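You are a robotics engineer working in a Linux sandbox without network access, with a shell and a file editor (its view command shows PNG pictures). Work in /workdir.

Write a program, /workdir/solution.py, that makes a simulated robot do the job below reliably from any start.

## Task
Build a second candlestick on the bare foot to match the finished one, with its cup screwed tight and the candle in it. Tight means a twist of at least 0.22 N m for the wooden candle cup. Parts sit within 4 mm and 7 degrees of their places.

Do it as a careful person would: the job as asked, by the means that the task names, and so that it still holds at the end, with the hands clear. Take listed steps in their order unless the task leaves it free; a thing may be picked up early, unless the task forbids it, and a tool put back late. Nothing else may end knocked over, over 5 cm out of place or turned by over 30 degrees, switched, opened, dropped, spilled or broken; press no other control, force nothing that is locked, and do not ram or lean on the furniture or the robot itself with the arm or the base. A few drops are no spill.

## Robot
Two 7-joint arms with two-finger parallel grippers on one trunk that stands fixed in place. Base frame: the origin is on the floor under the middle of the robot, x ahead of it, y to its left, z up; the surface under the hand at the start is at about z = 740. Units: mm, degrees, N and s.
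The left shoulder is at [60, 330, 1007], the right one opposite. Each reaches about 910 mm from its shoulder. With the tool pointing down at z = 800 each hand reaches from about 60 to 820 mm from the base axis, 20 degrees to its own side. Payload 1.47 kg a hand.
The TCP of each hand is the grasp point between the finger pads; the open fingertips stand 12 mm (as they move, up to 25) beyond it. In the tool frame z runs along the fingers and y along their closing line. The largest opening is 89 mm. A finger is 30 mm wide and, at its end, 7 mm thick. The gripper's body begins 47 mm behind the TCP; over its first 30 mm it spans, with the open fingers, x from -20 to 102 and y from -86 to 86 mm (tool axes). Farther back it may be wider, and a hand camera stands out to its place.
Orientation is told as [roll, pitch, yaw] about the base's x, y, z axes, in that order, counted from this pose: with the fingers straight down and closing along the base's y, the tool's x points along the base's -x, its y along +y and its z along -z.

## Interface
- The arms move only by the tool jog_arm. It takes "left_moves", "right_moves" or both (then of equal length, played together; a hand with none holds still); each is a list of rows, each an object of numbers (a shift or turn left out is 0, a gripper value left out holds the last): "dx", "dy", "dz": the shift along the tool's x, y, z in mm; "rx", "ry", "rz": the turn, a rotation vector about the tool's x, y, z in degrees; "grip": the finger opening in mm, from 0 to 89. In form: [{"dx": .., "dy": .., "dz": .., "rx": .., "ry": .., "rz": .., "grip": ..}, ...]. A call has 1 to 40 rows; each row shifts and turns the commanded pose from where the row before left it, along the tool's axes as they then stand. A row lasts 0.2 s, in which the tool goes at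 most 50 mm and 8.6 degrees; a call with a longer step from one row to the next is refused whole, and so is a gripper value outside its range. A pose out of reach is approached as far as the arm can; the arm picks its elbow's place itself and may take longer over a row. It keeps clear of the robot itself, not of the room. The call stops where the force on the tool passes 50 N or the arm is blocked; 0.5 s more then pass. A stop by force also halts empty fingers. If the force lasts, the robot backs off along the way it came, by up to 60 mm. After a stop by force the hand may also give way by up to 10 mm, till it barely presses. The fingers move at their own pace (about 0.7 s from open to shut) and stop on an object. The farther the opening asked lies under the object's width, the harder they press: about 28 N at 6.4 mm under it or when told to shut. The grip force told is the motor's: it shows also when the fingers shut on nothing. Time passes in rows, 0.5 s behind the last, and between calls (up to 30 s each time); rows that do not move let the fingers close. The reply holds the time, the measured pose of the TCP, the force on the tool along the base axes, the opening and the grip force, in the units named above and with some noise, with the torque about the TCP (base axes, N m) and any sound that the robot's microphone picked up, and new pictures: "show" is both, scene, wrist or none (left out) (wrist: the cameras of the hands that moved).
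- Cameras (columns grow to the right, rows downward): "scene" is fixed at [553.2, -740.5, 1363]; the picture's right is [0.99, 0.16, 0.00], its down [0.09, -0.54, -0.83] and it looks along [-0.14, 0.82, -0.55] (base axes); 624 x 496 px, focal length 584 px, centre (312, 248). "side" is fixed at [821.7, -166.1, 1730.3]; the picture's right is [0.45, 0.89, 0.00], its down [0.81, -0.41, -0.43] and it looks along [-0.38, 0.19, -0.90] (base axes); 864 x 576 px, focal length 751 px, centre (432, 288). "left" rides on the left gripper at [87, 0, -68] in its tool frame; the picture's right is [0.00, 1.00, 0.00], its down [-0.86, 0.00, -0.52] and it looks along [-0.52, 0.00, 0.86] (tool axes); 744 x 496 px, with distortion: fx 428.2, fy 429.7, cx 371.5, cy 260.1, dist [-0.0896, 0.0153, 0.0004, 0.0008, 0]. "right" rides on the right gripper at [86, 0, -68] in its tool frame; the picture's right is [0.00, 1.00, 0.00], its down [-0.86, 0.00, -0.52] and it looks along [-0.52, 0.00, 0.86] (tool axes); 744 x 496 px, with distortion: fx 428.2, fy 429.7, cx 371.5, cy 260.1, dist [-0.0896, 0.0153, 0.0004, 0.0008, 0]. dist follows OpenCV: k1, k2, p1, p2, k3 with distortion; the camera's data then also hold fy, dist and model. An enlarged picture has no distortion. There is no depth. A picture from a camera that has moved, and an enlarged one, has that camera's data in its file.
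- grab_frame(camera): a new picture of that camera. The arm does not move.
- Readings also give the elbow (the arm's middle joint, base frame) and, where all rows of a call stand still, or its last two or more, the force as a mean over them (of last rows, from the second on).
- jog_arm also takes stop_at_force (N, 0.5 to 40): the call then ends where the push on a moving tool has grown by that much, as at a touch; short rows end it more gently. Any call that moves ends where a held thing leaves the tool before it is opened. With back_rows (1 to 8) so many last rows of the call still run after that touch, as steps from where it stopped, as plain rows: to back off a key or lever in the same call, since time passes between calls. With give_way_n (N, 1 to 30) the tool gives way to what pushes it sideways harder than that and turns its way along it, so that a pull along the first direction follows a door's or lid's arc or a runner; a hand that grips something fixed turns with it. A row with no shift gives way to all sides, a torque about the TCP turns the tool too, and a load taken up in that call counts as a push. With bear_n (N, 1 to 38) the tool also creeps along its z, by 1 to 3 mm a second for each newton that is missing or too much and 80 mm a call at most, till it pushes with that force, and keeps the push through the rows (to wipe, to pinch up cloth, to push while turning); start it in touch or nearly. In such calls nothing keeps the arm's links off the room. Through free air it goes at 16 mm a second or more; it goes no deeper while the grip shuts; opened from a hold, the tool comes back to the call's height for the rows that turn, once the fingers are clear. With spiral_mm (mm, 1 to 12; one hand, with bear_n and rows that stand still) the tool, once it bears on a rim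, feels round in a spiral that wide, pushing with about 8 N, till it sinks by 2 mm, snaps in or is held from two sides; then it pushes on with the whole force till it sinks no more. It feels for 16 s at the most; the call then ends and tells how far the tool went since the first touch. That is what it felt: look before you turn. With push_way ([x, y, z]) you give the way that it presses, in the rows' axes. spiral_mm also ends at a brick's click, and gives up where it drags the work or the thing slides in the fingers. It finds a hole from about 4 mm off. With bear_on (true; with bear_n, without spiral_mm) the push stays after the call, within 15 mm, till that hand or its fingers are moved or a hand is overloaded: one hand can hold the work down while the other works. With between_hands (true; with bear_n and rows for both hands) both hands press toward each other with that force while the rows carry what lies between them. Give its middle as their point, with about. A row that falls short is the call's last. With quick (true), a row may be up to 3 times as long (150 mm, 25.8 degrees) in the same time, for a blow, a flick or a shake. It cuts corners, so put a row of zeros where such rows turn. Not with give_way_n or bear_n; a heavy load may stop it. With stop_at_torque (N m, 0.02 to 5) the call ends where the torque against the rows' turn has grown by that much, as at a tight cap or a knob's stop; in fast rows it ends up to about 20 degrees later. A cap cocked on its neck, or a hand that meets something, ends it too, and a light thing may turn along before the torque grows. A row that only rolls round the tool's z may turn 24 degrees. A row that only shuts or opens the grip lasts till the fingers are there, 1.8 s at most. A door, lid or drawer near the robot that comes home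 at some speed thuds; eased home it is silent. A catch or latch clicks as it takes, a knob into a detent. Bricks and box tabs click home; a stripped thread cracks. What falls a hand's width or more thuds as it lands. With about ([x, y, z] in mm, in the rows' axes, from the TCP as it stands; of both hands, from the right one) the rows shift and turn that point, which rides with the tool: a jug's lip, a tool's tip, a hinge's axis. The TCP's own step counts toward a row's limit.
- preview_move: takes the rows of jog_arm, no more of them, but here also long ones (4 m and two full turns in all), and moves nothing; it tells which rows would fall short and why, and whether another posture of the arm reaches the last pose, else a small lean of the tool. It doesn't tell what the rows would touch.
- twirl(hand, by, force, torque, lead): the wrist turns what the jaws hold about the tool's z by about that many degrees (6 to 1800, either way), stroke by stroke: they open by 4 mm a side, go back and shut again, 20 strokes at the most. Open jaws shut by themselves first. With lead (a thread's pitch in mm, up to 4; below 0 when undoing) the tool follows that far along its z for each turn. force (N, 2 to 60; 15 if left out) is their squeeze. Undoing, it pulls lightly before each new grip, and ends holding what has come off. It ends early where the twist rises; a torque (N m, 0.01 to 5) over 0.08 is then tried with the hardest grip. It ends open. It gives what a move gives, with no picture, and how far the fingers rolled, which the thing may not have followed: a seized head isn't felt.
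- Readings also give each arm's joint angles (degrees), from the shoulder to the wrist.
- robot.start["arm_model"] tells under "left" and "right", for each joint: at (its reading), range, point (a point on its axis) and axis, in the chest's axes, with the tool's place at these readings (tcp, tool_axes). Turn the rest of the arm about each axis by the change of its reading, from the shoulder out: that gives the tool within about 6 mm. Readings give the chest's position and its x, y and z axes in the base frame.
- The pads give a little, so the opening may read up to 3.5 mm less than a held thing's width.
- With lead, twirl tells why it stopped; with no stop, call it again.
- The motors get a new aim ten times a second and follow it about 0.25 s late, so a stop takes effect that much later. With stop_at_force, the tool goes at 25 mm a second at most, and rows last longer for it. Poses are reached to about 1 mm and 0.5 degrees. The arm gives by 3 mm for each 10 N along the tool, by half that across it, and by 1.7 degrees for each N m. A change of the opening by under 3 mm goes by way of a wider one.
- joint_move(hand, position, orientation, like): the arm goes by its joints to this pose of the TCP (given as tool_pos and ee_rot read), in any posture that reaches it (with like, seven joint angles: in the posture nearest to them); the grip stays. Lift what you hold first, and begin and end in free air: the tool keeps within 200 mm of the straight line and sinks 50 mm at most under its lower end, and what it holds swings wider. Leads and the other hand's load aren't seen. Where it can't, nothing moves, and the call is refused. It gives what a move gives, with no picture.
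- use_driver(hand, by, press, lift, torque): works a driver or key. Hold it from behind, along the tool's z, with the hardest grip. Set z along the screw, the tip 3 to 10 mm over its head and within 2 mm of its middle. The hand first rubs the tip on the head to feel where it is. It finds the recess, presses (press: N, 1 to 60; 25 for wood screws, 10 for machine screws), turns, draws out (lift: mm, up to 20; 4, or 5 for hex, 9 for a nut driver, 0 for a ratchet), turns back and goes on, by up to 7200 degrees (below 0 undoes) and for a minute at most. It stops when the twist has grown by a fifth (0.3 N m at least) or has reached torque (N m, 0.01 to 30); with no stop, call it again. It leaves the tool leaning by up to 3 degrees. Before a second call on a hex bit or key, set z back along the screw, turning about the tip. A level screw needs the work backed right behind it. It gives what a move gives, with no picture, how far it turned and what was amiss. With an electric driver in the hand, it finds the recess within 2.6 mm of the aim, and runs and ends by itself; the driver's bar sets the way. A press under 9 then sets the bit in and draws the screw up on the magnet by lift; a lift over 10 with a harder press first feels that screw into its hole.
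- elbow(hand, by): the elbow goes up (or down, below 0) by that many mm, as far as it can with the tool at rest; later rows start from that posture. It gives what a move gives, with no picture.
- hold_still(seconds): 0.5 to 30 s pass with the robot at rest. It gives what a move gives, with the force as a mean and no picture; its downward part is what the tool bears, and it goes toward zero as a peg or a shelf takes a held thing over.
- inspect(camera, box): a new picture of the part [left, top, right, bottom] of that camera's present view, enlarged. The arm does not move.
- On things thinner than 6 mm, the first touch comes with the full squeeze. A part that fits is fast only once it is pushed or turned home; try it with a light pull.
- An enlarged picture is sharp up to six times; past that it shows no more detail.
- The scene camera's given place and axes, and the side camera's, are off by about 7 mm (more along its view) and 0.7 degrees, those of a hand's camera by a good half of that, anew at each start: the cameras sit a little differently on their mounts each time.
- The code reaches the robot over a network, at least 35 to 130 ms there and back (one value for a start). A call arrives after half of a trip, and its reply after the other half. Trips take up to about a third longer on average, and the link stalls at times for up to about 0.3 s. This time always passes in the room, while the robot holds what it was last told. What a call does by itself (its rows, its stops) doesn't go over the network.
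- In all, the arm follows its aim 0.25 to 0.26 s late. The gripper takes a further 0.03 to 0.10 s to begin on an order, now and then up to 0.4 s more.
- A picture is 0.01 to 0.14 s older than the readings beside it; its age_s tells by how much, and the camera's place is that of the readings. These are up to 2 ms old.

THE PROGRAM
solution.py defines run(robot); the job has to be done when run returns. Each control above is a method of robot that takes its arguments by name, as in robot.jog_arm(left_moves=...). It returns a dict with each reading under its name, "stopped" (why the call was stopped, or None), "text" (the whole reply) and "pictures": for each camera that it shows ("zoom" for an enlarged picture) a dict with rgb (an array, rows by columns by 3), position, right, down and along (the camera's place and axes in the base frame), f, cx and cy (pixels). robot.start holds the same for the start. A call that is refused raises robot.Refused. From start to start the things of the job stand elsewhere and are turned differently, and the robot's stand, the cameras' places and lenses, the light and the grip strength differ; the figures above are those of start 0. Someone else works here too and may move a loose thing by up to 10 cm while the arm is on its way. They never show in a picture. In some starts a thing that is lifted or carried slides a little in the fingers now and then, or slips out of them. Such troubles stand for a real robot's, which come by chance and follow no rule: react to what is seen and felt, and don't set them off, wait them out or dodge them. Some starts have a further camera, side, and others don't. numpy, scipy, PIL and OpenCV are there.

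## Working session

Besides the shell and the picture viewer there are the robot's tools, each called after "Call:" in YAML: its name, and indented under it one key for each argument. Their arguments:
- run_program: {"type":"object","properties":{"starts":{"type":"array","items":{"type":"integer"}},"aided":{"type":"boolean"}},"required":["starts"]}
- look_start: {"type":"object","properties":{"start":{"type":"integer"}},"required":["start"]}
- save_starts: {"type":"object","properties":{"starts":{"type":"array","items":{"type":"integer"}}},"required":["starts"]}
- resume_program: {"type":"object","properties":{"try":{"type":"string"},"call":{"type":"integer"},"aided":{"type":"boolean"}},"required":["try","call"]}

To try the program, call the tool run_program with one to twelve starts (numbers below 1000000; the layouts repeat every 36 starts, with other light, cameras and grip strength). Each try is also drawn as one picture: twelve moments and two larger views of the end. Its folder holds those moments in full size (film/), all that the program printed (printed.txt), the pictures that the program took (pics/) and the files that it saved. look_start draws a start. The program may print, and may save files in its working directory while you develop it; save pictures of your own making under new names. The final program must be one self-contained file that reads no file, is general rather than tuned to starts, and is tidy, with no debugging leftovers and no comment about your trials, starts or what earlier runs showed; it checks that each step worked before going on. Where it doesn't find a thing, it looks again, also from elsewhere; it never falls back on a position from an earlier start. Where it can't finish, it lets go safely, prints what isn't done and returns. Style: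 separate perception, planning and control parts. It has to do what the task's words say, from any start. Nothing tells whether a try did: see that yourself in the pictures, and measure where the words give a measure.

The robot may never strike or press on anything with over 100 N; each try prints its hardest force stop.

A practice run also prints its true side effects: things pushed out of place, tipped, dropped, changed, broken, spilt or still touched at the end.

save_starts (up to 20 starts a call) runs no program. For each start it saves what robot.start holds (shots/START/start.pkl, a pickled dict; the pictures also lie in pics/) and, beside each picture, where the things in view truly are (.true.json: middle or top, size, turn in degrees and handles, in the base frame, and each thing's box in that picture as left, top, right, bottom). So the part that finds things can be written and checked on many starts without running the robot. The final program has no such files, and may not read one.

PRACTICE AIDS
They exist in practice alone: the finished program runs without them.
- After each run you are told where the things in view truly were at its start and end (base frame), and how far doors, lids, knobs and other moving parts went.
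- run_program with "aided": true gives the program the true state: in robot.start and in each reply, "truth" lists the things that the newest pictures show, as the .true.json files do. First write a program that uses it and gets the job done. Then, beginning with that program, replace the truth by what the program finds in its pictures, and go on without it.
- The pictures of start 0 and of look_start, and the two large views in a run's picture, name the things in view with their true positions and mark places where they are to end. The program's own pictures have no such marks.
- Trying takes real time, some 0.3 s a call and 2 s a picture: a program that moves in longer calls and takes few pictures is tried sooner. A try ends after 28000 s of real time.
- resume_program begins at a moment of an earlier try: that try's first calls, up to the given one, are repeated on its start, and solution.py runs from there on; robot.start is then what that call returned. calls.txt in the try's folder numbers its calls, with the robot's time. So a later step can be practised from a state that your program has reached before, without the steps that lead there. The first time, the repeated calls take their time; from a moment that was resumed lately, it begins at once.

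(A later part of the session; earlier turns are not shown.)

Call:
run_program:
  starts: [52,53,54,55,56,57,58,59]
  aided: true

```text
start 52: the program ran to its end; ended at 1196 s after 730 calls; force stops 0; side effects: none; picture: runs/023_start52/film.png
truly, at the start (base frame, mm): candlestick foot middle [377.0, -51.0, 840.0], turned 5.0 degrees; boxwood ring middle [552.0, -84.0, 748.0], turned 58.0 degrees; turned bell middle [564.0, -278.0, 750.0], turned -106.0 degrees; long twist middle [461.0, 129.0, 771.0], turned 119.0 degrees; wooden bead middle [377.0, 188.0, 753.0], turned -44.0 degrees; short twist middle [551.0, -206.0, 759.0], turned -5.0 degrees; wooden collar middle [737.0, -82.0, 746.0], turned -52.0 degrees; small pillar candle middle [491.0, -377.0, 777.0], turned 174.0 degrees; wooden candle cup middle [400.0, -197.0, 756.0], turned -44.0 degrees
truly, at the end (base frame, mm): candlestick foot middle [377.0, -51.0, 840.0], turned 5.0 degrees; boxwood ring middle [551.0, -81.0, 748.0], turned 59.0 degrees; turned bell middle [560.0, 181.0, 750.0], turned -61.0 degrees; long twist middle [459.0, 130.0, 771.0], turned 119.0 degrees; wooden bead middle [457.0, 176.0, 753.0], turned -123.0 degrees; short twist middle [572.0, -153.0, 759.0], turned -122.0 degrees; wooden collar middle [737.0, -81.0, 746.0], turned -51.0 degrees; small pillar candle middle [608.0, 46.0, 763.0], turned 77.0 degrees; wooden candle cup middle [423.0, -259.0, 756.0], turned -59.0 degrees; finished candlestick middle [748.0, -250.0, 881.0], turned -90.0 degrees
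cup 0 seen tilt 51 true [383.0, -234.0, 760.0] tilt 47
  setback the cup is not where it was
cup 1 seen tilt 51 true [383.0, -234.0, 760.0] tilt 47
cup 2 seen tilt 0.0 true [359.0, -210.0, 756.0] tilt 0
bell 0 seen tilt 180 true [582.0, 144.0, 750.0] tilt 180
bell 1 seen tilt 0.0 true [568.0, 173.0, 750.0] tilt 0
candle 0 seen tilt 90 true [539.0, 61.0, 763.0] tilt 90
candle 1 seen tilt 0.0 true [540.0, 60.0, 777.0] tilt 180
bell:12mm/0 long twist:2mm/0 bead:81mm/180 short twist:56mm/90 collar:1mm/0 cup:81mm/180 candle:70mm/90
END t 1195.4 calls 730 cpu 316 left ['put the ring on', 'put the bell on', 'put the long twist on', 'put the bead on', 'put the short twist on', 'put the collar on', 'put the cup on', 'put the candle on', 'screw the cup tight']

start 53: the program ran to its end; ended at 943 s after 594 calls; force stops 0; side effects: none; picture: runs/023_start53/film.png
truly, at the start (base frame, mm): candlestick foot middle [652.0, 143.0, 840.0], turned 87.0 degrees; boxwood ring middle [813.0, 176.0, 748.0], turned -111.0 degrees; turned bell middle [562.0, -119.0, 750.0], turned -169.0 degrees; long twist middle [741.0, 313.0, 771.0], turned 24.0 degrees; wooden bead middle [600.0, -7.0, 753.0], turned -29.0 degrees; short twist middle [797.0, -184.0, 759.0], turned -58.0 degrees; wooden collar middle [638.0, 306.0, 746.0], turned -110.0 degrees; small pillar candle middle [805.0, 34.0, 777.0], turned -34.0 degrees; wooden candle cup middle [602.0, -231.0, 756.0], turned -48.0 degrees
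truly, at the end (base frame, mm): candlestick foot middle [652.0, 143.0, 840.0], turned 87.0 degrees; boxwood ring middle [813.0, 176.0, 748.0], turned -111.0 degrees; turned bell middle [517.0, -127.0, 750.0], turned -170.0 degrees; long twist middle [778.0, 340.0, 759.0], turned -49.0 degrees; wooden bead middle [579.0, -2.0, 753.0], turned -17.0 degrees; short twist middle [766.0, -225.0, 759.0], turned -44.0 degrees; wooden collar middle [635.0, 307.0, 746.0], turned -105.0 degrees; small pillar candle middle [539.0, 240.0, 777.0], turned -15.0 degrees; wooden candle cup middle [585.0, -141.0, 756.0], turned 62.0 degrees
candle 0 seen tilt 90 true [539.0, 240.0, 762.0] tilt 90
candle 1 seen tilt 0.0 true [539.0, 240.0, 777.0] tilt 0
bell 0 seen tilt 180 true [486.0, -136.0, 750.0] tilt 180
bell 1 seen tilt 0.0 true [518.0, -128.0, 750.0] tilt 0
setup short twist the short twist slipped out of the right hand
bell:1mm/0 long twist:46mm/90 bead:22mm/0 short twist:41mm/0 collar:3mm/0 cup:92mm/180 candle:1mm/0
END t 942.4 calls 594 cpu 213 left ['put the ring on', 'put the bell on', 'put the long twist on', 'put the bead on', 'put the short twist on', 'put the collar on', 'put the cup on', 'put the candle on', 'screw the cup tight']

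start 54: the program ran to its end; ended at 1189 s after 737 calls; force stops 0; side effects: none; picture: runs/023_start54/film.png
truly, at the start (base frame, mm): candlestick foot middle [585.0, 38.0, 840.0], turned -92.0 degrees; boxwood ring middle [735.0, 142.0, 748.0], turned 63.0 degrees; turned bell middle [629.0, -231.0, 750.0], turned -105.0 degrees; long twist middle [435.0, -33.0, 771.0], turned 131.0 degrees; wooden bead middle [547.0, 192.0, 753.0], turned 74.0 degrees; short twist middle [706.0, -76.0, 759.0], turned -37.0 degrees; wooden collar middle [486.0, 271.0, 746.0], turned 161.0 degrees; small pillar candle middle [517.0, -302.0, 777.0], turned -3.0 degrees; wooden candle cup middle [484.0, -119.0, 756.0], turned -158.0 degrees
truly, at the end (base frame, mm): candlestick foot middle [585.0, 38.0, 840.0], turned -92.0 degrees; boxwood ring middle [735.0, 142.0, 748.0], turned 63.0 degrees; turned bell middle [443.0, 96.0, 750.0], turned 130.0 degrees; long twist middle [403.0, -3.0, 759.0], turned 169.0 degrees; wooden bead middle [633.0, 150.0, 753.0], turned 51.0 degrees; short twist middle [671.0, -17.0, 759.0], turned 31.0 degrees; wooden collar middle [452.0, 178.0, 746.0], turned 162.0 degrees; small pillar candle middle [518.0, 394.0, 763.0], turned 56.0 degrees; wooden candle cup middle [534.0, -158.0, 756.0], turned -122.0 degrees
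cup 0 seen tilt 51 true [470.0, -183.0, 760.0] tilt 47
  setback the cup slipped out of the left hand
cup 1 seen tilt 51 true [492.0, -207.0, 760.0] tilt 47
cup 2 seen tilt 0.0 true [451.0, -151.0, 756.0] tilt 0
bell 0 seen tilt 180 true [397.0, 104.0, 750.0] tilt 180
bell 1 seen tilt 0.0 true [430.0, 112.0, 750.0] tilt 0
candle 0 seen tilt 90 true [569.0, 361.0, 762.0] tilt 90
candle 1 seen tilt 0.0 true [572.0, 359.0, 777.0] tilt 0
bell:21mm/0 long twist:44mm/90 bead:95mm/180 short twist:69mm/90 collar:x cup:83mm/180 candle:64mm/90
END t 1188.7 calls 737 cpu 326 left ['put the ring on', 'put the bell on', 'put the long twist on', 'put the bead on', 'put the short twist on', 'put the collar on', 'put the cup on', 'put the candle on', 'screw the cup tight']

start 55: the program ran to its end; ended at 1037 s after 648 calls; force stops 0; side effects: none; picture: runs/023_start55/film.png
truly, at the start (base frame, mm): candlestick foot middle [720.0, -298.0, 840.0], turned 116.0 degrees; boxwood ring middle [640.0, 15.0, 748.0], turned -111.0 degrees; turned bell middle [635.0, -147.0, 750.0], turned 178.0 degrees; long twist middle [630.0, 160.0, 771.0], turned 96.0 degrees; wooden bead middle [610.0, 283.0, 753.0], turned -117.0 degrees; short twist middle [747.0, 50.0, 759.0], turned -131.0 degrees; wooden collar middle [499.0, -88.0, 746.0], turned 131.0 degrees; small pillar candle middle [496.0, -305.0, 777.0], turned 142.0 degrees; wooden candle cup middle [447.0, 57.0, 756.0], turned -74.0 degrees
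truly, at the end (base frame, mm): candlestick foot middle [720.0, -298.0, 840.0], turned 116.0 degrees; boxwood ring middle [627.0, 11.0, 748.0], turned -112.0 degrees; turned bell middle [728.0, -167.0, 750.0], turned -174.0 degrees; long twist middle [508.0, 239.0, 771.0], turned 65.0 degrees; wooden bead middle [610.0, 283.0, 753.0], turned -109.0 degrees; short twist middle [681.0, -69.0, 759.0], turned -119.0 degrees; wooden collar middle [500.0, -91.0, 746.0], turned 125.0 degrees; small pillar candle middle [459.0, 29.0, 778.0], turned -74.0 degrees; wooden candle cup middle [421.0, 166.0, 756.0], turned -66.0 degrees; finished candlestick middle [848.0, -100.0, 881.0], turned -90.0 degrees
cup 0 seen tilt 51 true [524.0, 107.0, 760.0] tilt 47
cup 1 seen tilt 0.0 true [511.0, 122.0, 756.0] tilt 0
candle 0 seen tilt 90 true [448.0, 31.0, 763.0] tilt 90
candle 1 seen tilt 0.0 true [451.0, 31.0, 777.0] tilt 0
long twist 0 seen tilt 90 true [505.0, 237.0, 759.0] tilt 90
long twist 1 seen tilt 0.0 true [509.0, 239.0, 771.0] tilt 0
bell:x long twist:1mm/0 bead:0mm/0 short twist:135mm/90 collar:2mm/0 cup:100mm/180 candle:8mm/0
END t 1037.0 calls 648 cpu 274 left ['put the ring on', 'put the bell on', 'put the long twist on', 'put the bead on', 'put the short twist on', 'put the collar on', 'put the cup on', 'put the candle on', 'screw the cup tight']

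start 56: the program ran to its end; ended at 1047 s after 666 calls; force stops 0; side effects: cs bead on the floor; picture: runs/023_start56/film.png
truly, at the start (base frame, mm): candlestick foot middle [449.0, 46.0, 840.0], turned 75.0 degrees; boxwood ring middle [637.0, 366.0, 748.0], turned 121.0 degrees; turned bell middle [720.0, -195.0, 750.0], turned -76.0 degrees; long twist middle [721.0, 7.0, 771.0], turned 14.0 degrees; wooden bead middle [476.0, -203.0, 753.0], turned -82.0 degrees; short twist middle [639.0, -152.0, 759.0], turned -59.0 degrees; wooden collar middle [749.0, 160.0, 746.0], turned 105.0 degrees; small pillar candle middle [571.0, 110.0, 777.0], turned -55.0 degrees; wooden candle cup middle [610.0, -58.0, 756.0], turned -94.0 degrees
truly, at the end (base frame, mm): candlestick foot middle [449.0, 46.0, 840.0], turned 75.0 degrees; boxwood ring middle [637.0, 366.0, 748.0], turned 121.0 degrees; turned bell middle [428.0, -96.0, 750.0], turned 143.0 degrees; long twist middle [758.0, 27.0, 759.0], turned -71.0 degrees; wooden bead middle [386.0, -863.0, 13.0], turned 55.0 degrees; short twist middle [522.0, 61.0, 765.0], turned -125.0 degrees; wooden collar middle [753.0, 165.0, 746.0], turned 119.0 degrees; small pillar candle middle [540.0, 183.0, 777.0], turned -52.0 degrees; wooden candle cup middle [568.0, -96.0, 760.0], turned 84.0 degrees; finished candlestick middle [848.0, -50.0, 881.0], turned -90.0 degrees
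candle 0 seen tilt 90 true [540.0, 181.0, 762.0] tilt 90
candle 1 seen tilt 0.0 true [538.0, 180.0, 777.0] tilt 0
bell 0 seen tilt 180 true [589.0, -308.0, 750.0] tilt 180
bell 1 seen tilt 0.0 true [428.0, -91.0, 750.0] tilt 0
short twist 0 seen tilt 90 true [595.0, 55.0, 759.0] tilt 90
short twist 1 seen tilt 0.0 true [601.0, 61.0, 759.0] tilt 180
bell:4mm/0 long twist:41mm/90 bead:666mm/0 short twist:80mm/21 collar:6mm/0 cup:57mm/47 candle:x
END t 1047.2 calls 666 cpu 258 left ['put the ring on', 'put the bell on', 'put the long twist on', 'put the bead on', 'put the short twist on', 'put the collar on', 'put the cup on', 'put the candle on', 'screw the cup tight']

start 57: the program ran to its end; ended at 785 s after 498 calls; force stops 0; side effects: none; picture: runs/023_start57/film.png
truly, at the start (base frame, mm): candlestick foot middle [683.0, -80.0, 840.0], turned -17.0 degrees; boxwood ring middle [492.0, 251.0, 748.0], turned -176.0 degrees; turned bell middle [514.0, -175.0, 750.0], turned -100.0 degrees; long twist middle [644.0, 203.0, 771.0], turned 1.0 degrees; wooden bead middle [671.0, 79.0, 753.0], turned 32.0 degrees; short twist middle [502.0, 71.0, 759.0], turned -69.0 degrees; wooden collar middle [443.0, -35.0, 746.0], turned 3.0 degrees; small pillar candle middle [485.0, -307.0, 777.0], turned 105.0 degrees; wooden candle cup middle [656.0, -318.0, 756.0], turned 140.0 degrees
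truly, at the end (base frame, mm): candlestick foot middle [683.0, -80.0, 840.0], turned -17.0 degrees; boxwood ring middle [492.0, 251.0, 748.0], turned -176.0 degrees; turned bell middle [512.0, -172.0, 750.0], turned -97.0 degrees; long twist middle [655.0, 314.0, 759.0], turned -26.0 degrees; wooden bead middle [723.0, 133.0, 753.0], turned -143.0 degrees; short twist middle [484.0, 133.0, 759.0], turned 103.0 degrees; wooden collar middle [424.0, -26.0, 746.0], turned 10.0 degrees; small pillar candle middle [431.0, -152.0, 778.0], turned -175.0 degrees; wooden candle cup middle [617.0, -361.0, 756.0], turned 81.0 degrees; finished candlestick middle [848.0, -150.0, 881.0], turned -90.0 degrees
cup 0 seen tilt 0.0 true [599.0, -290.0, 756.0] tilt 0
candle 0 seen tilt 90 true [418.0, -150.0, 763.0] tilt 90
candle 1 seen tilt 0.0 true [422.0, -150.0, 777.0] tilt 0
setup long twist the long twist slipped out of the left hand
bell:4mm/0 bead:x short twist:64mm/180 collar:21mm/0 cup:74mm/180 candle:10mm/0
END t 784.5 calls 498 cpu 206 left ['put the ring on', 'put the bell on', 'put the long twist on', 'put the bead on', 'put the short twist on', 'put the collar on', 'put the cup on', 'put the candle on', 'screw the cup tight']

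start 58: the program ran to its end; ended at 925 s after 566 calls; force stops 0; side effects: cs long on the floor; picture: runs/023_start58/film.png
truly, at the start (base frame, mm): candlestick foot middle [737.0, 139.0, 840.0], turned 33.0 degrees; boxwood ring middle [453.0, -7.0, 748.0], turned 178.0 degrees; turned bell middle [729.0, -170.0, 750.0], turned -4.0 degrees; long twist middle [473.0, 101.0, 771.0], turned -65.0 degrees; wooden bead middle [615.0, -32.0, 753.0], turned -40.0 degrees; short twist middle [554.0, -240.0, 759.0], turned 102.0 degrees; wooden collar middle [558.0, 216.0, 746.0], turned 59.0 degrees; small pillar candle middle [739.0, -70.0, 777.0], turned -130.0 degrees; wooden candle cup middle [501.0, -144.0, 756.0], turned -174.0 degrees
truly, at the end (base frame, mm): candlestick foot middle [737.0, 139.0, 840.0], turned 33.0 degrees; boxwood ring middle [453.0, -7.0, 748.0], turned 178.0 degrees; turned bell middle [560.0, 356.0, 750.0], turned -6.0 degrees; wooden bead middle [613.0, -34.0, 753.0], turned -48.0 degrees; short twist middle [411.0, -205.0, 759.0], turned 125.0 degrees; wooden collar middle [558.0, 215.0, 746.0], turned 60.0 degrees; small pillar candle middle [536.0, 70.0, 763.0], turned 106.0 degrees; wooden candle cup middle [575.0, -200.0, 756.0], turned -72.0 degrees; finished candlestick middle [898.0, -100.0, 881.0], turned -90.0 degrees
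candle 0 seen tilt 90 true [601.0, 89.0, 762.0] tilt 90
candle 1 seen tilt 0.0 true [600.0, 91.0, 777.0] tilt 0
bell 0 seen tilt 180 true [644.0, 349.0, 750.0] tilt 180
bell 1 seen tilt 0.0 true [552.0, 351.0, 750.0] tilt 0
setup short twist the short twist is not where it was
bell:10mm/0 long twist:90mm/90 bead:4mm/0 short twist:147mm/90 collar:2mm/0 cup:93mm/180 candle:68mm/90
END t 925.1 calls 566 cpu 235 left ['put the ring on', 'put the bell on', 'put the long twist on', 'put the bead on', 'put the short twist on', 'put the collar on', 'put the cup on', 'put the candle on', 'screw the cup tight']

start 59: the program ran to its end; ended at 731 s after 474 calls; force stops 0; side effects: none; picture: runs/023_start59/film.png
truly, at the start (base frame, mm): candlestick foot middle [642.0, -82.0, 840.0], turned 32.0 degrees; boxwood ring middle [733.0, 176.0, 748.0], turned 7.0 degrees; turned bell middle [430.0, -46.0, 750.0], turned -106.0 degrees; long twist middle [431.0, 84.0, 771.0], turned 158.0 degrees; wooden bead middle [534.0, 50.0, 753.0], turned 115.0 degrees; short twist middle [608.0, -239.0, 759.0], turned 4.0 degrees; wooden collar middle [561.0, 155.0, 746.0], turned 158.0 degrees; small pillar candle middle [736.0, -219.0, 777.0], turned -25.0 degrees; wooden candle cup middle [535.0, -294.0, 756.0], turned -170.0 degrees
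truly, at the end (base frame, mm): candlestick foot middle [642.0, -82.0, 840.0], turned 32.0 degrees; boxwood ring middle [733.0, 176.0, 748.0], turned 7.0 degrees; turned bell middle [433.0, -49.0, 750.0], turned -95.0 degrees; long twist middle [449.0, 150.0, 771.0], turned 164.0 degrees; wooden bead middle [535.0, 52.0, 753.0], turned 100.0 degrees; short twist middle [610.0, -235.0, 759.0], turned 16.0 degrees; wooden collar middle [560.0, 157.0, 746.0], turned 162.0 degrees; small pillar candle middle [537.0, -337.0, 777.0], turned -29.0 degrees; wooden candle cup middle [413.0, -217.0, 756.0], turned -68.0 degrees; finished candlestick middle [848.0, -100.0, 881.0], turned -90.0 degrees; wood stain tin middle [918.0, -340.0, 799.0], turned -70.0 degrees
cup 0 seen tilt 0.0 true [424.0, -220.0, 756.0] tilt 0
candle 0 seen tilt 90 true [536.0, -328.0, 763.0] tilt 90
candle 1 seen tilt 0.0 true [541.0, -329.0, 777.0] tilt 0
setup long twist the long twist slipped out of the left hand
bell:5mm/0 long twist:x bead:0mm/0 short twist:4mm/0 collar:2mm/0 cup:12mm/0 candle:9mm/0
END t 730.6 calls 474 cpu 194 left ['put the ring on', 'put the bell on', 'put the long twist on', 'put the bead on', 'put the short twist on', 'put the collar on', 'put the cup on', 'put the candle on', 'screw the cup tight']
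```

```bash
cd /workdir && ls && wc -l src/*.py
```

```text
__pycache__
dev.py
devlib.py
devtail.py
ed.py
exp.py
exp2.py
exp3.py
exp4.py
mk.sh
montage.py
my
pics
replay.py
runs
shots
solution.py
src
start0
t_ba.py
t_dbg.py
t_edge.py
t_fit.py
t_h2.py
t_h3.py
t_h4.py
t_hold.py
t_off.py
t_over.py
t_plan.py
t_prof.py
t_rect.py
t_res.py
t_res2.py
t_res3.py
t_res4.py
t_ring.py
t_search.py
t_seat.py
t_table.py
t_view.py
t_why.py
tools_truth.py
x_drop.py
x_tight.py
   49 src/a_head.py
  112 src/b_parts.py
  312 src/c_vision.py
  359 src/d_scene.py
  489 src/e_plan.py
  148 src/f_hand.py
  336 src/g_job.py
 1805 total
```

```bash
cd /workdir && cat src/a_head.py src/b_parts.py src/c_vision.py
```

```text
"""Build a second candlestick on the bare foot, to match the finished one.

Perception fits the outlines of turned parts to pictures, planning chooses grasps and
collision-free postures, and control moves the hands and checks every step.
Lengths are in mm and forces in N; positions are in the base frame unless noted.
"""
import contextlib
import functools
import itertools
import math
from dataclasses import dataclass, field

import cv2
import numpy as np
from scipy import linalg, ndimage
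from scipy.spatial.transform import Rotation

UP = np.array([0.0, 0.0, 1.0])
TOOL_DOWN = np.diag([-1.0, 1.0, -1.0])
TABLE_Z = 740.0
CAMERA_ON_HAND = np.array([86.5, 0.0, -68.0])
HANDS = ("left", "right")


class Setback(Exception):
    """A step did not go as planned; it is worth looking again and retrying."""


class GiveUp(Exception):
    """The job cannot be finished."""


def unit(vector):
    return vector / np.maximum(np.linalg.norm(vector, axis=-1, keepdims=True), 1e-12)


def turn(rotation_vector):
    return Rotation.from_rotvec(rotation_vector).as_matrix()


def angle_between(a, b):
    return math.degrees(math.acos(np.clip(unit(a) @ unit(b), -1.0, 1.0)))


def tool_rotation(heading, lean):
    """Tool axes for fingers that lean towards a heading, with the camera below them."""
    return Rotation.from_euler("ZY", [heading, -lean], degrees=True).as_matrix() @ TOOL_DOWN


# --------------------------------------------------------------------------------------
# The things of the job
# --------------------------------------------------------------------------------------

class Shape:
    """A turned part, given by its profile: (radius, height) from the bottom round to the top.

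    The pads close on its width with their lowest corner at pad_height; roughness is how far
    its outline strays from the profile; tilts are those at which it can lie when it has fallen.
    """

    CELL = 0.5

    def __init__(self, name, looks, profile, width=0.0, pad_height=0.0, roughness=0.15, tilts=()):
        self.name, self.looks, self.width, self.pad_height = name, looks, width, pad_height
        self.roughness, self.tilts = roughness, tilts
        self.profile = np.array(profile, float)
        self.radius, self.height = self.profile.max(0)
        wide = self.profile[self.profile[:, 0] >= self.radius - 1.0, 1]
        self.band = wide.min(), wide.max()
        sides = np.roll(self.profile, -1, 0) - self.profile
        self.normals = unit(sides[:, ::-1] * [1.0, -1.0])
        section = np.zeros((int(self.height / self.CELL) + 2, int(self.radius / self.CELL) + 2), np.uint8)
        cv2.fillPoly(section, [np.round(self.profile / self.CELL).astype(np.int32)], 1)
        self.section = ndimage.binary_erosion(np.hstack([section[:, :1], section]))[:, 1:]

    def fallen_ways(self):
        """(tilt, heading) of the ways in which it may lie."""
        return [(tilt, heading) for tilt in self.tilts
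                for heading in range(0, 1 if tilt == 180 else 360 if 180 in self.tilts else 180, 15)]

    def contains(self, points):
        """Which points, given in the part's own frame, lie inside its material."""
        rows = np.round(points[..., 2] / self.CELL).astype(int)
        columns = np.round(np.hypot(points[..., 0], points[..., 1]) / self.CELL).astype(int)
        return self.section[np.clip(rows, 0, len(self.section) - 1),
                            np.minimum(columns, self.section.shape[1] - 1)]


def arc(middle, radii, first, last, count):
    angles = np.radians(np.linspace(first, last, count))
    return [tuple(point) for point in middle + radii * np.c_[np.cos(angles), np.sin(angles)]]


def twist_profile(length):
    return [(BORE, 0), (20.3, 0), (20.3, 3), (19.8, 3.5), (19.8, length - 3.5), (20.3, length - 3), (20.3, length),
            (BORE, length)]


@dataclass(frozen=True)
class Looks:
    """How much lighter, redder and bluer than the table a thing is, and how clear its edges."""
    lighter: tuple = (-9.0, 9.0)
    redder: tuple = (-9.0, 9.0)
    bluer: tuple = (-9.0, 9.0)
    least_merit: float = 0.55


WOOD = Looks(lighter=(-9.0, -0.35), redder=(0.03, 0.2))
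GREEN = Looks(redder=(-9.0, -0.15))
PINK = Looks(redder=(0.22, 9.0))
PALE = Looks(lighter=(-0.35, 9.0), redder=(-0.1, 0.2), least_merit=0.45)
WREATHED = Looks(lighter=(-9.0, -0.6), bluer=(-9.0, 0.0), least_merit=0.3)
METAL = Looks(bluer=(0.03, 9.0), least_merit=0.2)

DISC_TOP, BOSS_TOP, BOSS_RADIUS, ROD_TOP, ROD_RADIUS = 14.0, 30.0, 29.0, 199.5, 4.0
RING_MIDDLE, CUP_FLOOR, BORE = 40.0, 19.0, 4.6
DISC_PROFILE = [(0, 0), (58, 0), (60, 3), (60, 10), (57, DISC_TOP)]

FOOT = Shape("foot", WOOD, DISC_PROFILE + [
    (BOSS_RADIUS, DISC_TOP), (BOSS_RADIUS, 28), (27, BOSS_TOP), (ROD_RADIUS, BOSS_TOP),
    (ROD_RADIUS, 198), (2.7, ROD_TOP), (0, ROD_TOP)], 2 * ROD_RADIUS, 40.0)
RING = Shape("ring", GREEN, arc((40.5, 8.5), (8.5, 8.5), -90, 240, 12), 17.0, 2.5, roughness=1.2)
BELL = Shape("bell", WOOD, [(BORE, 0), (27, 0), (27, 9.5), (25, 11.3), (21, 13.3), (18.7, 16.5), (17.7, 20),
                              (BORE, 20)], 52.0, 1.0, tilts=(90, 180))
LONG_TWIST = Shape("long twist", WOOD, twist_profile(62), 40.0, 20.0, roughness=0.4, tilts=(90,))
BEAD = Shape("bead", PALE, [(BORE, 0), *arc((0, 13), (25.7, 16.6), -51.5, 51.5, 11), (BORE, 26)], 50.0, 2.5,
             tilts=(90,))
SHORT_TWIST = Shape("short twist", WOOD, twist_profile(38), 40.0, 4.0, roughness=0.4, tilts=(90,))
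COLLAR = Shape("collar", PINK, [(BORE, 0), (23, 0), (24.5, 1.5), (24.5, 10.5), (23, 12), (BORE, 12)], 48.0, 1.0, tilts=(90,))
CUP = Shape("cup", WOOD, [(0, 0), (14.5, 0), (14.5, 2), (11.5, 8), (23.5, 12), (27.5, 16), (27.5, 31),
                            (26.5, 32), (23.5, 32), (23.5, CUP_FLOOR), (0, CUP_FLOOR)], 55.0, 10.0,
            tilts=(51, 90, 180))
CANDLE = Shape("candle", PALE, [(0, 0), (20.7, 0), (22.5, 1.8), (22.5, 73), (21, 75), (0, 75)], 45.0, 35.0, tilts=(90,))
TIN = Shape("tin", METAL, [(0, 0), (54, 0), (54, 118), (0, 118)], roughness=0.6)

COLUMN = (BELL, LONG_TWIST, BEAD, SHORT_TWIST, COLLAR, CUP)
PARTS = (RING, *COLUMN, CANDLE)
SEATS = dict(zip(COLUMN, itertools.accumulate((part.height for part in COLUMN), initial=BOSS_TOP)))
SEATS.update({RING: DISC_TOP, CANDLE: SEATS[CUP] + CUP_FLOOR})

# The cup first rests on its thread. The finger inside the ring stops on the boss, and the ring
# drifts towards the fingers as it drops from there.
LANDINGS = {**SEATS, CUP: SEATS[CUP] + 5.0, RING: BOSS_TOP - 4.0}
RING_DRIFT = 2.0


def candlestick(name, parts):
    """The foot with the given parts of its column on it, as one shape."""
    profile = [tuple(point) for point in FOOT.profile if point[0] > BORE]
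    for part in parts:
        if part is not RING:
            profile += [(r, z + SEATS[part]) for r, z in part.profile if r > BORE]
    top = profile[-1][1]
    rod = [(ROD_RADIUS, top), *FOOT.profile[-3:]] if top < ROD_TOP else [(0, top)]
    hold = (BELL.width, BOSS_TOP + 4.0) if BELL in parts else (FOOT.width, FOOT.pad_height)
    return Shape(name, WREATHED, [(0, 0), *profile, *rod], *hold, roughness=0.25)


FINISHED = candlestick("finished candlestick", PARTS)


# --------------------------------------------------------------------------------------
# Perception: outlines in single pictures
# --------------------------------------------------------------------------------------

@dataclass(frozen=True)
class Pose:
    """Where a turned part is: the middle of its underside and the way its axis points."""
    base: np.ndarray
    axis: np.ndarray = field(default_factory=UP.copy)

    @classmethod
    def resting(cls, shape, spot, tilt=0.0, heading=0.0):
        """A part on the table with its middle over a spot and its axis tilted to a heading."""
        tilt, heading = math.radians(tilt), math.radians(heading)
        axis = np.array([math.sin(tilt) * math.cos(heading), math.sin(tilt) * math.sin(heading), math.cos(tilt)])
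        lowest = np.min(shape.profile @ [-math.sin(tilt), math.cos(tilt)])
        return cls(np.r_[spot[:2] - axis[:2] * shape.height / 2.0, TABLE_Z - lowest], axis)

    def frame(self, eye):
        """The part's own axes, with x turned towards the eye."""
        side = unit(np.cross(self.axis, eye - self.base + 1e-6))
        return np.column_stack([np.cross(side, self.axis), side, self.axis])

    def middle(self, shape):
        return self.base + self.axis * shape.height / 2.0


def hidden_by(shape, pose, points, eye):
    """Which points the part hides from the eye."""
    frame = pose.frame(eye)
    local, rays = (points - pose.base) @ frame, unit(eye - points) @ frame
    flat = np.maximum(np.sum(rays[:, :2] ** 2, 1), 1e-9)
    nearest = -np.sum(local[:, :2] * rays[:, :2], 1) / flat
    spare = shape.radius ** 2 - np.sum((local[:, :2] + nearest[:, None] * rays[:, :2]) ** 2, 1)
    half = np.sqrt(np.maximum(spare, 0.0) / flat)
    ends = (np.array([0.0, shape.height]) - local[:, 2:]) / np.where(rays[:, 2:], rays[:, 2:], 1e-9)
    first = np.maximum.reduce([nearest - half, ends.min(1), np.full(len(points), 0.5)])
    last = np.minimum(nearest + half, ends.max(1))
    distances = first[:, None] + (last - first)[:, None] * np.linspace(0.0, 1.0, 28) ** 2
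    inside = shape.contains(local[:, None] + distances[..., None] * rays[:, None])
    return (last > first) & inside.any(1)


@dataclass
class Outline:
    """Points on the edges that a part shows, with the edges' run and the surface's normal."""
    points: np.ndarray
    tangents: np.ndarray
    normals: np.ndarray
    is_limb: np.ndarray

    @classmethod
    def of(cls, shape, pose, eye, spacing):
        frame = pose.frame(eye)
        distance, _, height = (eye - pose.base) @ frame
        rows, travelled = [], 0.5

        def add(radius, z, angles, run, normal, is_limb):
            radial = np.c_[np.cos(angles), np.sin(angles), 0.0 * angles]
            tangents = np.cross(UP, radial) if run is None else run[0] * radial + run[1] * UP
            rows.append(np.c_[np.reshape(radius, (-1, 1)) * radial + np.reshape(z, (-1, 1)) * UP, tangents,
                              normal[0] * radial + normal[1] * UP, np.broadcast_to(is_limb, len(angles))])

        for index, (radius, z) in enumerate(shape.profile):
            before, after = shape.normals[index - 1], shape.normals[index]
            if radius > 0 and before[0] * after[1] > before[1] * after[0]:
                count = int(2.0 * math.pi * radius / spacing) + 4
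                angles = (np.arange(count) + 0.37 * index) * 2.0 * math.pi / count
                faces = [n[0] * (distance * np.cos(angles) - radius) + n[1] * (height - z) > 0
                         for n in (before, after)]
                limb = faces[0] != faces[1]
                keep = limb | (faces[0] & faces[1] & (before @ after < 0.5))
                add(radius, z, angles[keep], None, before + after, limb[keep])
            run = shape.profile[(index + 1) % len(shape.profile)] - (radius, z)
            if after[0] > 0.05:
                cosine = (radius - after[1] * (height - z) / after[0]) / max(distance, 1e-6)
                length = np.linalg.norm(run) * distance / math.hypot(distance, height - z)
                count, travelled = divmod(travelled + length / spacing, 1.0)
                count = int(count)
                if abs(cosine) < 1.0 and count:
                    shares = np.tile((np.arange(count) + 0.5) / count, 2)
                    add(radius + shares * run[0], z + shares * run[1],
                        np.repeat([math.acos(cosine), -math.acos(cosine)], count), unit(run), after, True)
        rows = np.vstack(rows)
        outline = cls(pose.base + rows[:, :3] @ frame.T, rows[:, 3:6] @ frame.T, rows[:, 6:9] @ frame.T,
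                      rows[:, 9] > 0)
        return outline.where(~hidden_by(shape, pose, outline.points, eye))

    def where(self, keep):
        return Outline(self.points[keep], self.tangents[keep], self.normals[keep], self.is_limb[keep])


class Picture:
    """One camera frame: where points appear in it, and what is seen there."""

    def __init__(self, camera, data, mounts):
        self.camera, self.mounts = camera, mounts
        self.given_position = np.array(data["position"], float)
        self.given_axes = Rotation.from_matrix(
            np.column_stack([data["right"], data["down"], data["along"]])).as_matrix()
        self.focal = np.array([data["f"], data.get("fy", data["f"])], float)
        self.centre = np.array([data["cx"], data["cy"]], float)
        self.distortion = np.array(data.get("dist", np.zeros(5)), float)
        self.colours = np.asarray(data["rgb"], np.float32)
        self.usable = np.zeros(self.colours.shape[:2], np.uint8)
        self.usable[3:-3, 3:-3] = 1

    @property
    def eye(self):
        return self.given_position + self.given_axes @ self.mounts[self.camera][:3]

    @property
    def axes(self):
        return self.given_axes @ turn(self.mounts[self.camera][3:])

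    def project(self, points):
        local = (points - self.eye) @ self.axes
        flat = np.clip(local[..., :2] / np.maximum(local[..., 2:], 1.0), -1.4, 1.4)
        k1, k2, p1, p2, k3 = self.distortion
        x, y = flat[..., 0], flat[..., 1]
        r2 = x * x + y * y
        gain = 1.0 + r2 * (k1 + r2 * (k2 + r2 * k3))
        return self.centre + self.focal * np.stack([x * gain + 2 * p1 * x * y + p2 * (r2 + 2 * x * x),
                                                    y * gain + 2 * p2 * x * y + p1 * (r2 + 2 * y * y)], -1)

    def pixels_per_mm(self, point):
        return self.focal[0] / max((point - self.eye) @ self.axes[:, 2], 20.0)

    def cover(self, points, margin=0):
        """Leaves the convex hull of the points out of all measurements."""
        hull = cv2.convexHull(np.round(self.project(points)).astype(np.int32))
        cv2.fillConvexPoly(self.usable, hull, 0)
        cv2.polylines(self.usable, [hull], True, 0, 2 * margin + 1)

    def ride_on(self, position, rotation, opening):
        """Ties the camera to the pose of its hand, and leaves out the fingers."""
        self.given_position = position + rotation @ CAMERA_ON_HAND
        half, tip = opening / 2.0, fingertip(opening)
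        for side in (-1.0, 1.0):
            pad = [(x, half + y, tip - z) for x in (-15, 15) for y, z in ((0, 0), (7, 0), (0, 38), (9, 38))]
            link = [(x, half + y, tip - z) for x in (-12, 12) for y, z in ((0, 30), (10, 16), (22, 36), (45, 62), (0, 62))]
            for corners in (pad, link):
                self.cover(position + (np.array(corners) * [1.0, side, 1.0]) @ rotation.T,
                           6 if self.mounts[self.camera].any() else 20)

    def shows(self, pixels):
        columns, rows = np.moveaxis(np.round(pixels).astype(int), -1, 0)
        return self.usable[np.clip(rows, 0, self.usable.shape[0] - 1),
                           np.clip(columns, 0, self.usable.shape[1] - 1)] > 0

    def sample(self, image, pixels):
        flat = pixels.reshape(len(pixels), -1, 2).astype(np.float32)
        values = cv2.remap(image, flat, None, cv2.INTER_LINEAR, borderMode=cv2.BORDER_REPLICATE)
        return values.reshape(*pixels.shape[:-1], -1)

    def greenness(self):
        red, green, blue = np.moveaxis(cv2.GaussianBlur(self.colours, (0, 0), 0.7), -1, 0)
        return (green - red) / (red + green + blue + 20.0)

    def edge_map(self):
        """For each pixel and each of eight directions, how clearly an edge runs across it."""
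        smooth = cv2.GaussianBlur(self.colours, (0, 0), 0.8)
        gain = 1.0 / (0.25 * cv2.blur(smooth.mean(2), (7, 7)) + 9.0)
        right, down = (cv2.Sobel(smooth, cv2.CV_32F, *order) for order in ((1, 0), (0, 1)))
        slopes = np.stack([np.linalg.norm(math.cos(angle) * right + math.sin(angle) * down, axis=2)
                           for angle in np.arange(8) * math.pi / 8.0], -1)
        return np.tanh(np.maximum(slopes - 1.3 * np.roll(slopes, 4, 2), 0.0) * gain[..., None]).astype(np.float16)

    def edges(self, shape, pose, others=(), density=40, floor=TABLE_Z):
        """The visible outline, its pixels and the outward directions across it."""
        scale = self.pixels_per_mm(pose.middle(shape))
        outline = Outline.of(shape, pose, self.eye, max(2.0 / scale, 6.3 * min(shape.radius, 35.0) / density))
        keep = outline.points[:, 2] > floor + 2.0
        for other, its_pose in others:
            keep &= ~hidden_by(other, its_pose, outline.points, self.eye)
        outline = outline.where(keep)
        pixels = self.project(outline.points)
        along = unit(self.project(outline.points + 0.1 * outline.tangents) - pixels)
        across = along[:, ::-1] * [1.0, -1.0]
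        outward = np.sum((self.project(outline.points + 0.1 * outline.normals) - pixels) * across, 1)
        across *= np.where(outward < 0, -1.0, 1.0)[:, None]
        keep = self.shows(pixels)
        return outline.where(keep), pixels[keep], across[keep], keep.mean() if len(keep) else 0.0

    def edge_strength(self, shape, pixels, across, offsets, blur):
        """How much of an edge lies at each offset across the outline; 1 is a clear one."""
        along = across[:, ::-1] * [1.0, -1.0]
        step = offsets[1] - offsets[0]
        margin = int(3.0 * blur / step) + 1
        wide = np.arange(-margin, len(offsets) + margin) * step + offsets[0]
        grid = (pixels[:, None, None] + wide[:, None, None] * across[:, None, None]
                + np.linspace(-2.0, 2.0, 5)[:, None] * blur * along[:, None, None])
        values = self.sample(self.greenness if shape.looks is GREEN else self.colours, grid).mean(2)
        slope = ndimage.gaussian_filter1d(values, blur / step, 1, order=1) * (math.hypot(blur, 0.9) / step)
        if shape.looks is GREEN:
            strength = np.maximum(-slope[..., 0], 0.0) / 0.015
        else:
            strength = np.linalg.norm(slope, axis=2) / (0.04 * values.mean((1, 2))[:, None] + 1.5)
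        return strength[:, margin:-margin]


@dataclass
class Fit:
    """A part's pose as one picture shows it."""
    pose: Pose
    support: float
    visible: float
    point: np.ndarray = None
    covariance: np.ndarray = None


def fit_outline(picture, shape, pose, slides, swings=(), others=()):
    """Moves a part until its outline lies on the picture's edges.

    Slides are shifts and swings rotation vectors, each as long as it is likely to be needed.
    """
    slides, swings = np.reshape(slides, (-1, 3)), np.reshape(swings, (-1, 3))
    count, start = len(slides), pose
    scale = picture.pixels_per_mm(pose.middle(shape))
    blur = max(0.7, 0.7 * shape.roughness * scale)
    noise = math.hypot(0.3, shape.roughness * scale)
    total = np.zeros(count + len(swings) + 1)
    for share in (1.0, 0.3, 0.0, 0.0, 0.0):
        outline, pixels, across, visible = picture.edges(shape, pose, others, 110,
                                                         TABLE_Z + pose.base[2] - start.base[2])
        if len(pixels) < 12:
            return Fit(start, 0.0, 0.0)
        pivot = outline.points.mean(0)
        moves = [*slides, *(np.cross(swing, outline.points - pivot) for swing in swings)]
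        jacobian = np.column_stack([np.sum((picture.project(outline.points + 0.05 * move) - pixels) * across, 1)
                                    * 20.0 for move in moves] + [0.5 * noise * outline.is_limb])
        pixels = pixels + (total[-1] * jacobian[:, -1:]) * across
        reach = 5.0 * noise + 2.5 * share * np.linalg.norm(jacobian, axis=1).max()
        offsets = np.arange(-reach, reach + 0.25, max(0.25, blur / 3.0))
        strength = picture.edge_strength(shape, pixels, across, offsets, blur)
        if share:
            step = share * np.r_[best_shift(share * jacobian[:, :-1], offsets, strength), 0.0]
        else:
            found, clear = nearest_edges(offsets, strength, reach)
            step = np.zeros(len(total))
            for _ in range(4):
                trust = 0.3 * clear / (noise + (found - jacobian @ step) ** 2 / (2.0 * noise)) ** 2
                normal, pull = (jacobian.T * trust) @ jacobian, (jacobian.T * trust) @ found
                caution = np.r_[np.full(count, 0.05), np.ones(len(total) - count)]
                step = np.linalg.solve(normal + np.diag(caution), pull - caution * total)
        total += step
        spin = turn(step[count:-1] @ swings)
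        pose = Pose(pivot + step[:count] @ slides + spin @ (pose.base - pivot), spin @ pose.axis)
    support = np.mean(clear * (np.abs(found - jacobian @ step) < 2.5 * noise))
    covariance = slides.T @ np.linalg.inv(normal + np.diag(caution))[:count, :count] @ slides
    return Fit(pose, float(support), visible, pivot + step[:count] @ slides, covariance)


def held_pose(picture, shape, expected, across):
    """The pose of a part in the fingers, which close across it; it may have slid down or swung."""
    middle = expected.middle(shape)

    def fit(drop, swing, plays):
        axis = turn(swing * across) @ expected.axis
        result = Fit(Pose(middle - drop * UP - axis * shape.height / 2.0, axis), 0.0, 0.0)
        for play in plays:
            slides = [play * np.cross(across, UP), play * UP, 0.5 * across]
            result = fit_outline(picture, shape, result.pose, slides, [0.025 * play * across])
        return result

    def merit(trial):
        sideways = np.linalg.norm((trial.pose.middle(shape) - middle)[:2])
        return trial.support - 0.006 * sideways - 0.002 * angle_between(trial.pose.axis, expected.axis)

    best = fit(0.0, 0.0, [1.0])
    if best.support < 0.93:
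        drops = np.arange(0.0, min(0.8 * shape.height, 36.0), 7.0)
        slid = max((fit(*start, [3.0, 1.5]) for start in itertools.product(drops, (-0.14, 0.0, 0.14))), key=merit)
        best = slid if merit(slid) > merit(best) + 0.04 else best
    if best.support < 0.6:
        return expected
    if np.linalg.norm(best.pose.base - expected.base) > 4.5 or angle_between(best.pose.axis, expected.axis) > 4.0:
        return best.pose
    return Pose((best.pose.base + expected.base) / 2.0, expected.axis)


def best_shift(jacobian, offsets, strength):
    """The step, tried on a grid, by which the outline meets the most edges."""
    _, sizes, ways = np.linalg.svd(jacobian, full_matrices=False)
    pitch = offsets[1] - offsets[0]
    wanted = 2.5 * sizes / math.sqrt(len(jacobian)) / pitch
    coarseness = 2.0
    while np.prod(2 * np.round(wanted / coarseness) + 1) > 3000:
        coarseness *= 1.2
    ranges = [np.linspace(-2.5, 2.5, 2 * n + 1) if n else [0.0]
              for n in np.round(wanted / coarseness).astype(int)]
    trials = np.stack(np.meshgrid(*ranges), -1).reshape(-1, len(ranges)) @ ways
    met = ndimage.gaussian_filter1d(np.tanh(strength), 0.5 * coarseness, 1)
    index = np.clip(np.round((trials @ jacobian.T - offsets[0]) / pitch).astype(int), 0, len(offsets) - 1)
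    merit = met[np.arange(len(jacobian)), index].mean(1)
    return trials[np.argmax(merit * (1.0 - 0.01 * np.sum(trials ** 2, 1)))]


def nearest_edges(offsets, strength, reach):
    """For each line across the outline, where its likeliest edge is and how clear."""
    before, peak, after = strength[:, :-2], strength[:, 1:-1], strength[:, 2:]
    merit = np.where((peak > before) & (peak >= after), np.sqrt(np.minimum(peak, 4.0)), 0.0)
    merit *= np.exp(-2.0 * (offsets[1:-1] / reach) ** 2)
    rows, best = np.arange(len(strength)), merit.argmax(1)
    before, peak, after = before[rows, best], peak[rows, best], after[rows, best]
    between = np.clip(0.5 * (after - before) / np.maximum(2.0 * peak - before - after, 1e-6), -0.5, 0.5)
    clear = np.clip((peak - 0.2) / 0.6, 0.0, 1.0) * (merit[rows, best] > 0)
    return offsets[1:-1][best] + between * (offsets[1] - offsets[0]), clear
```

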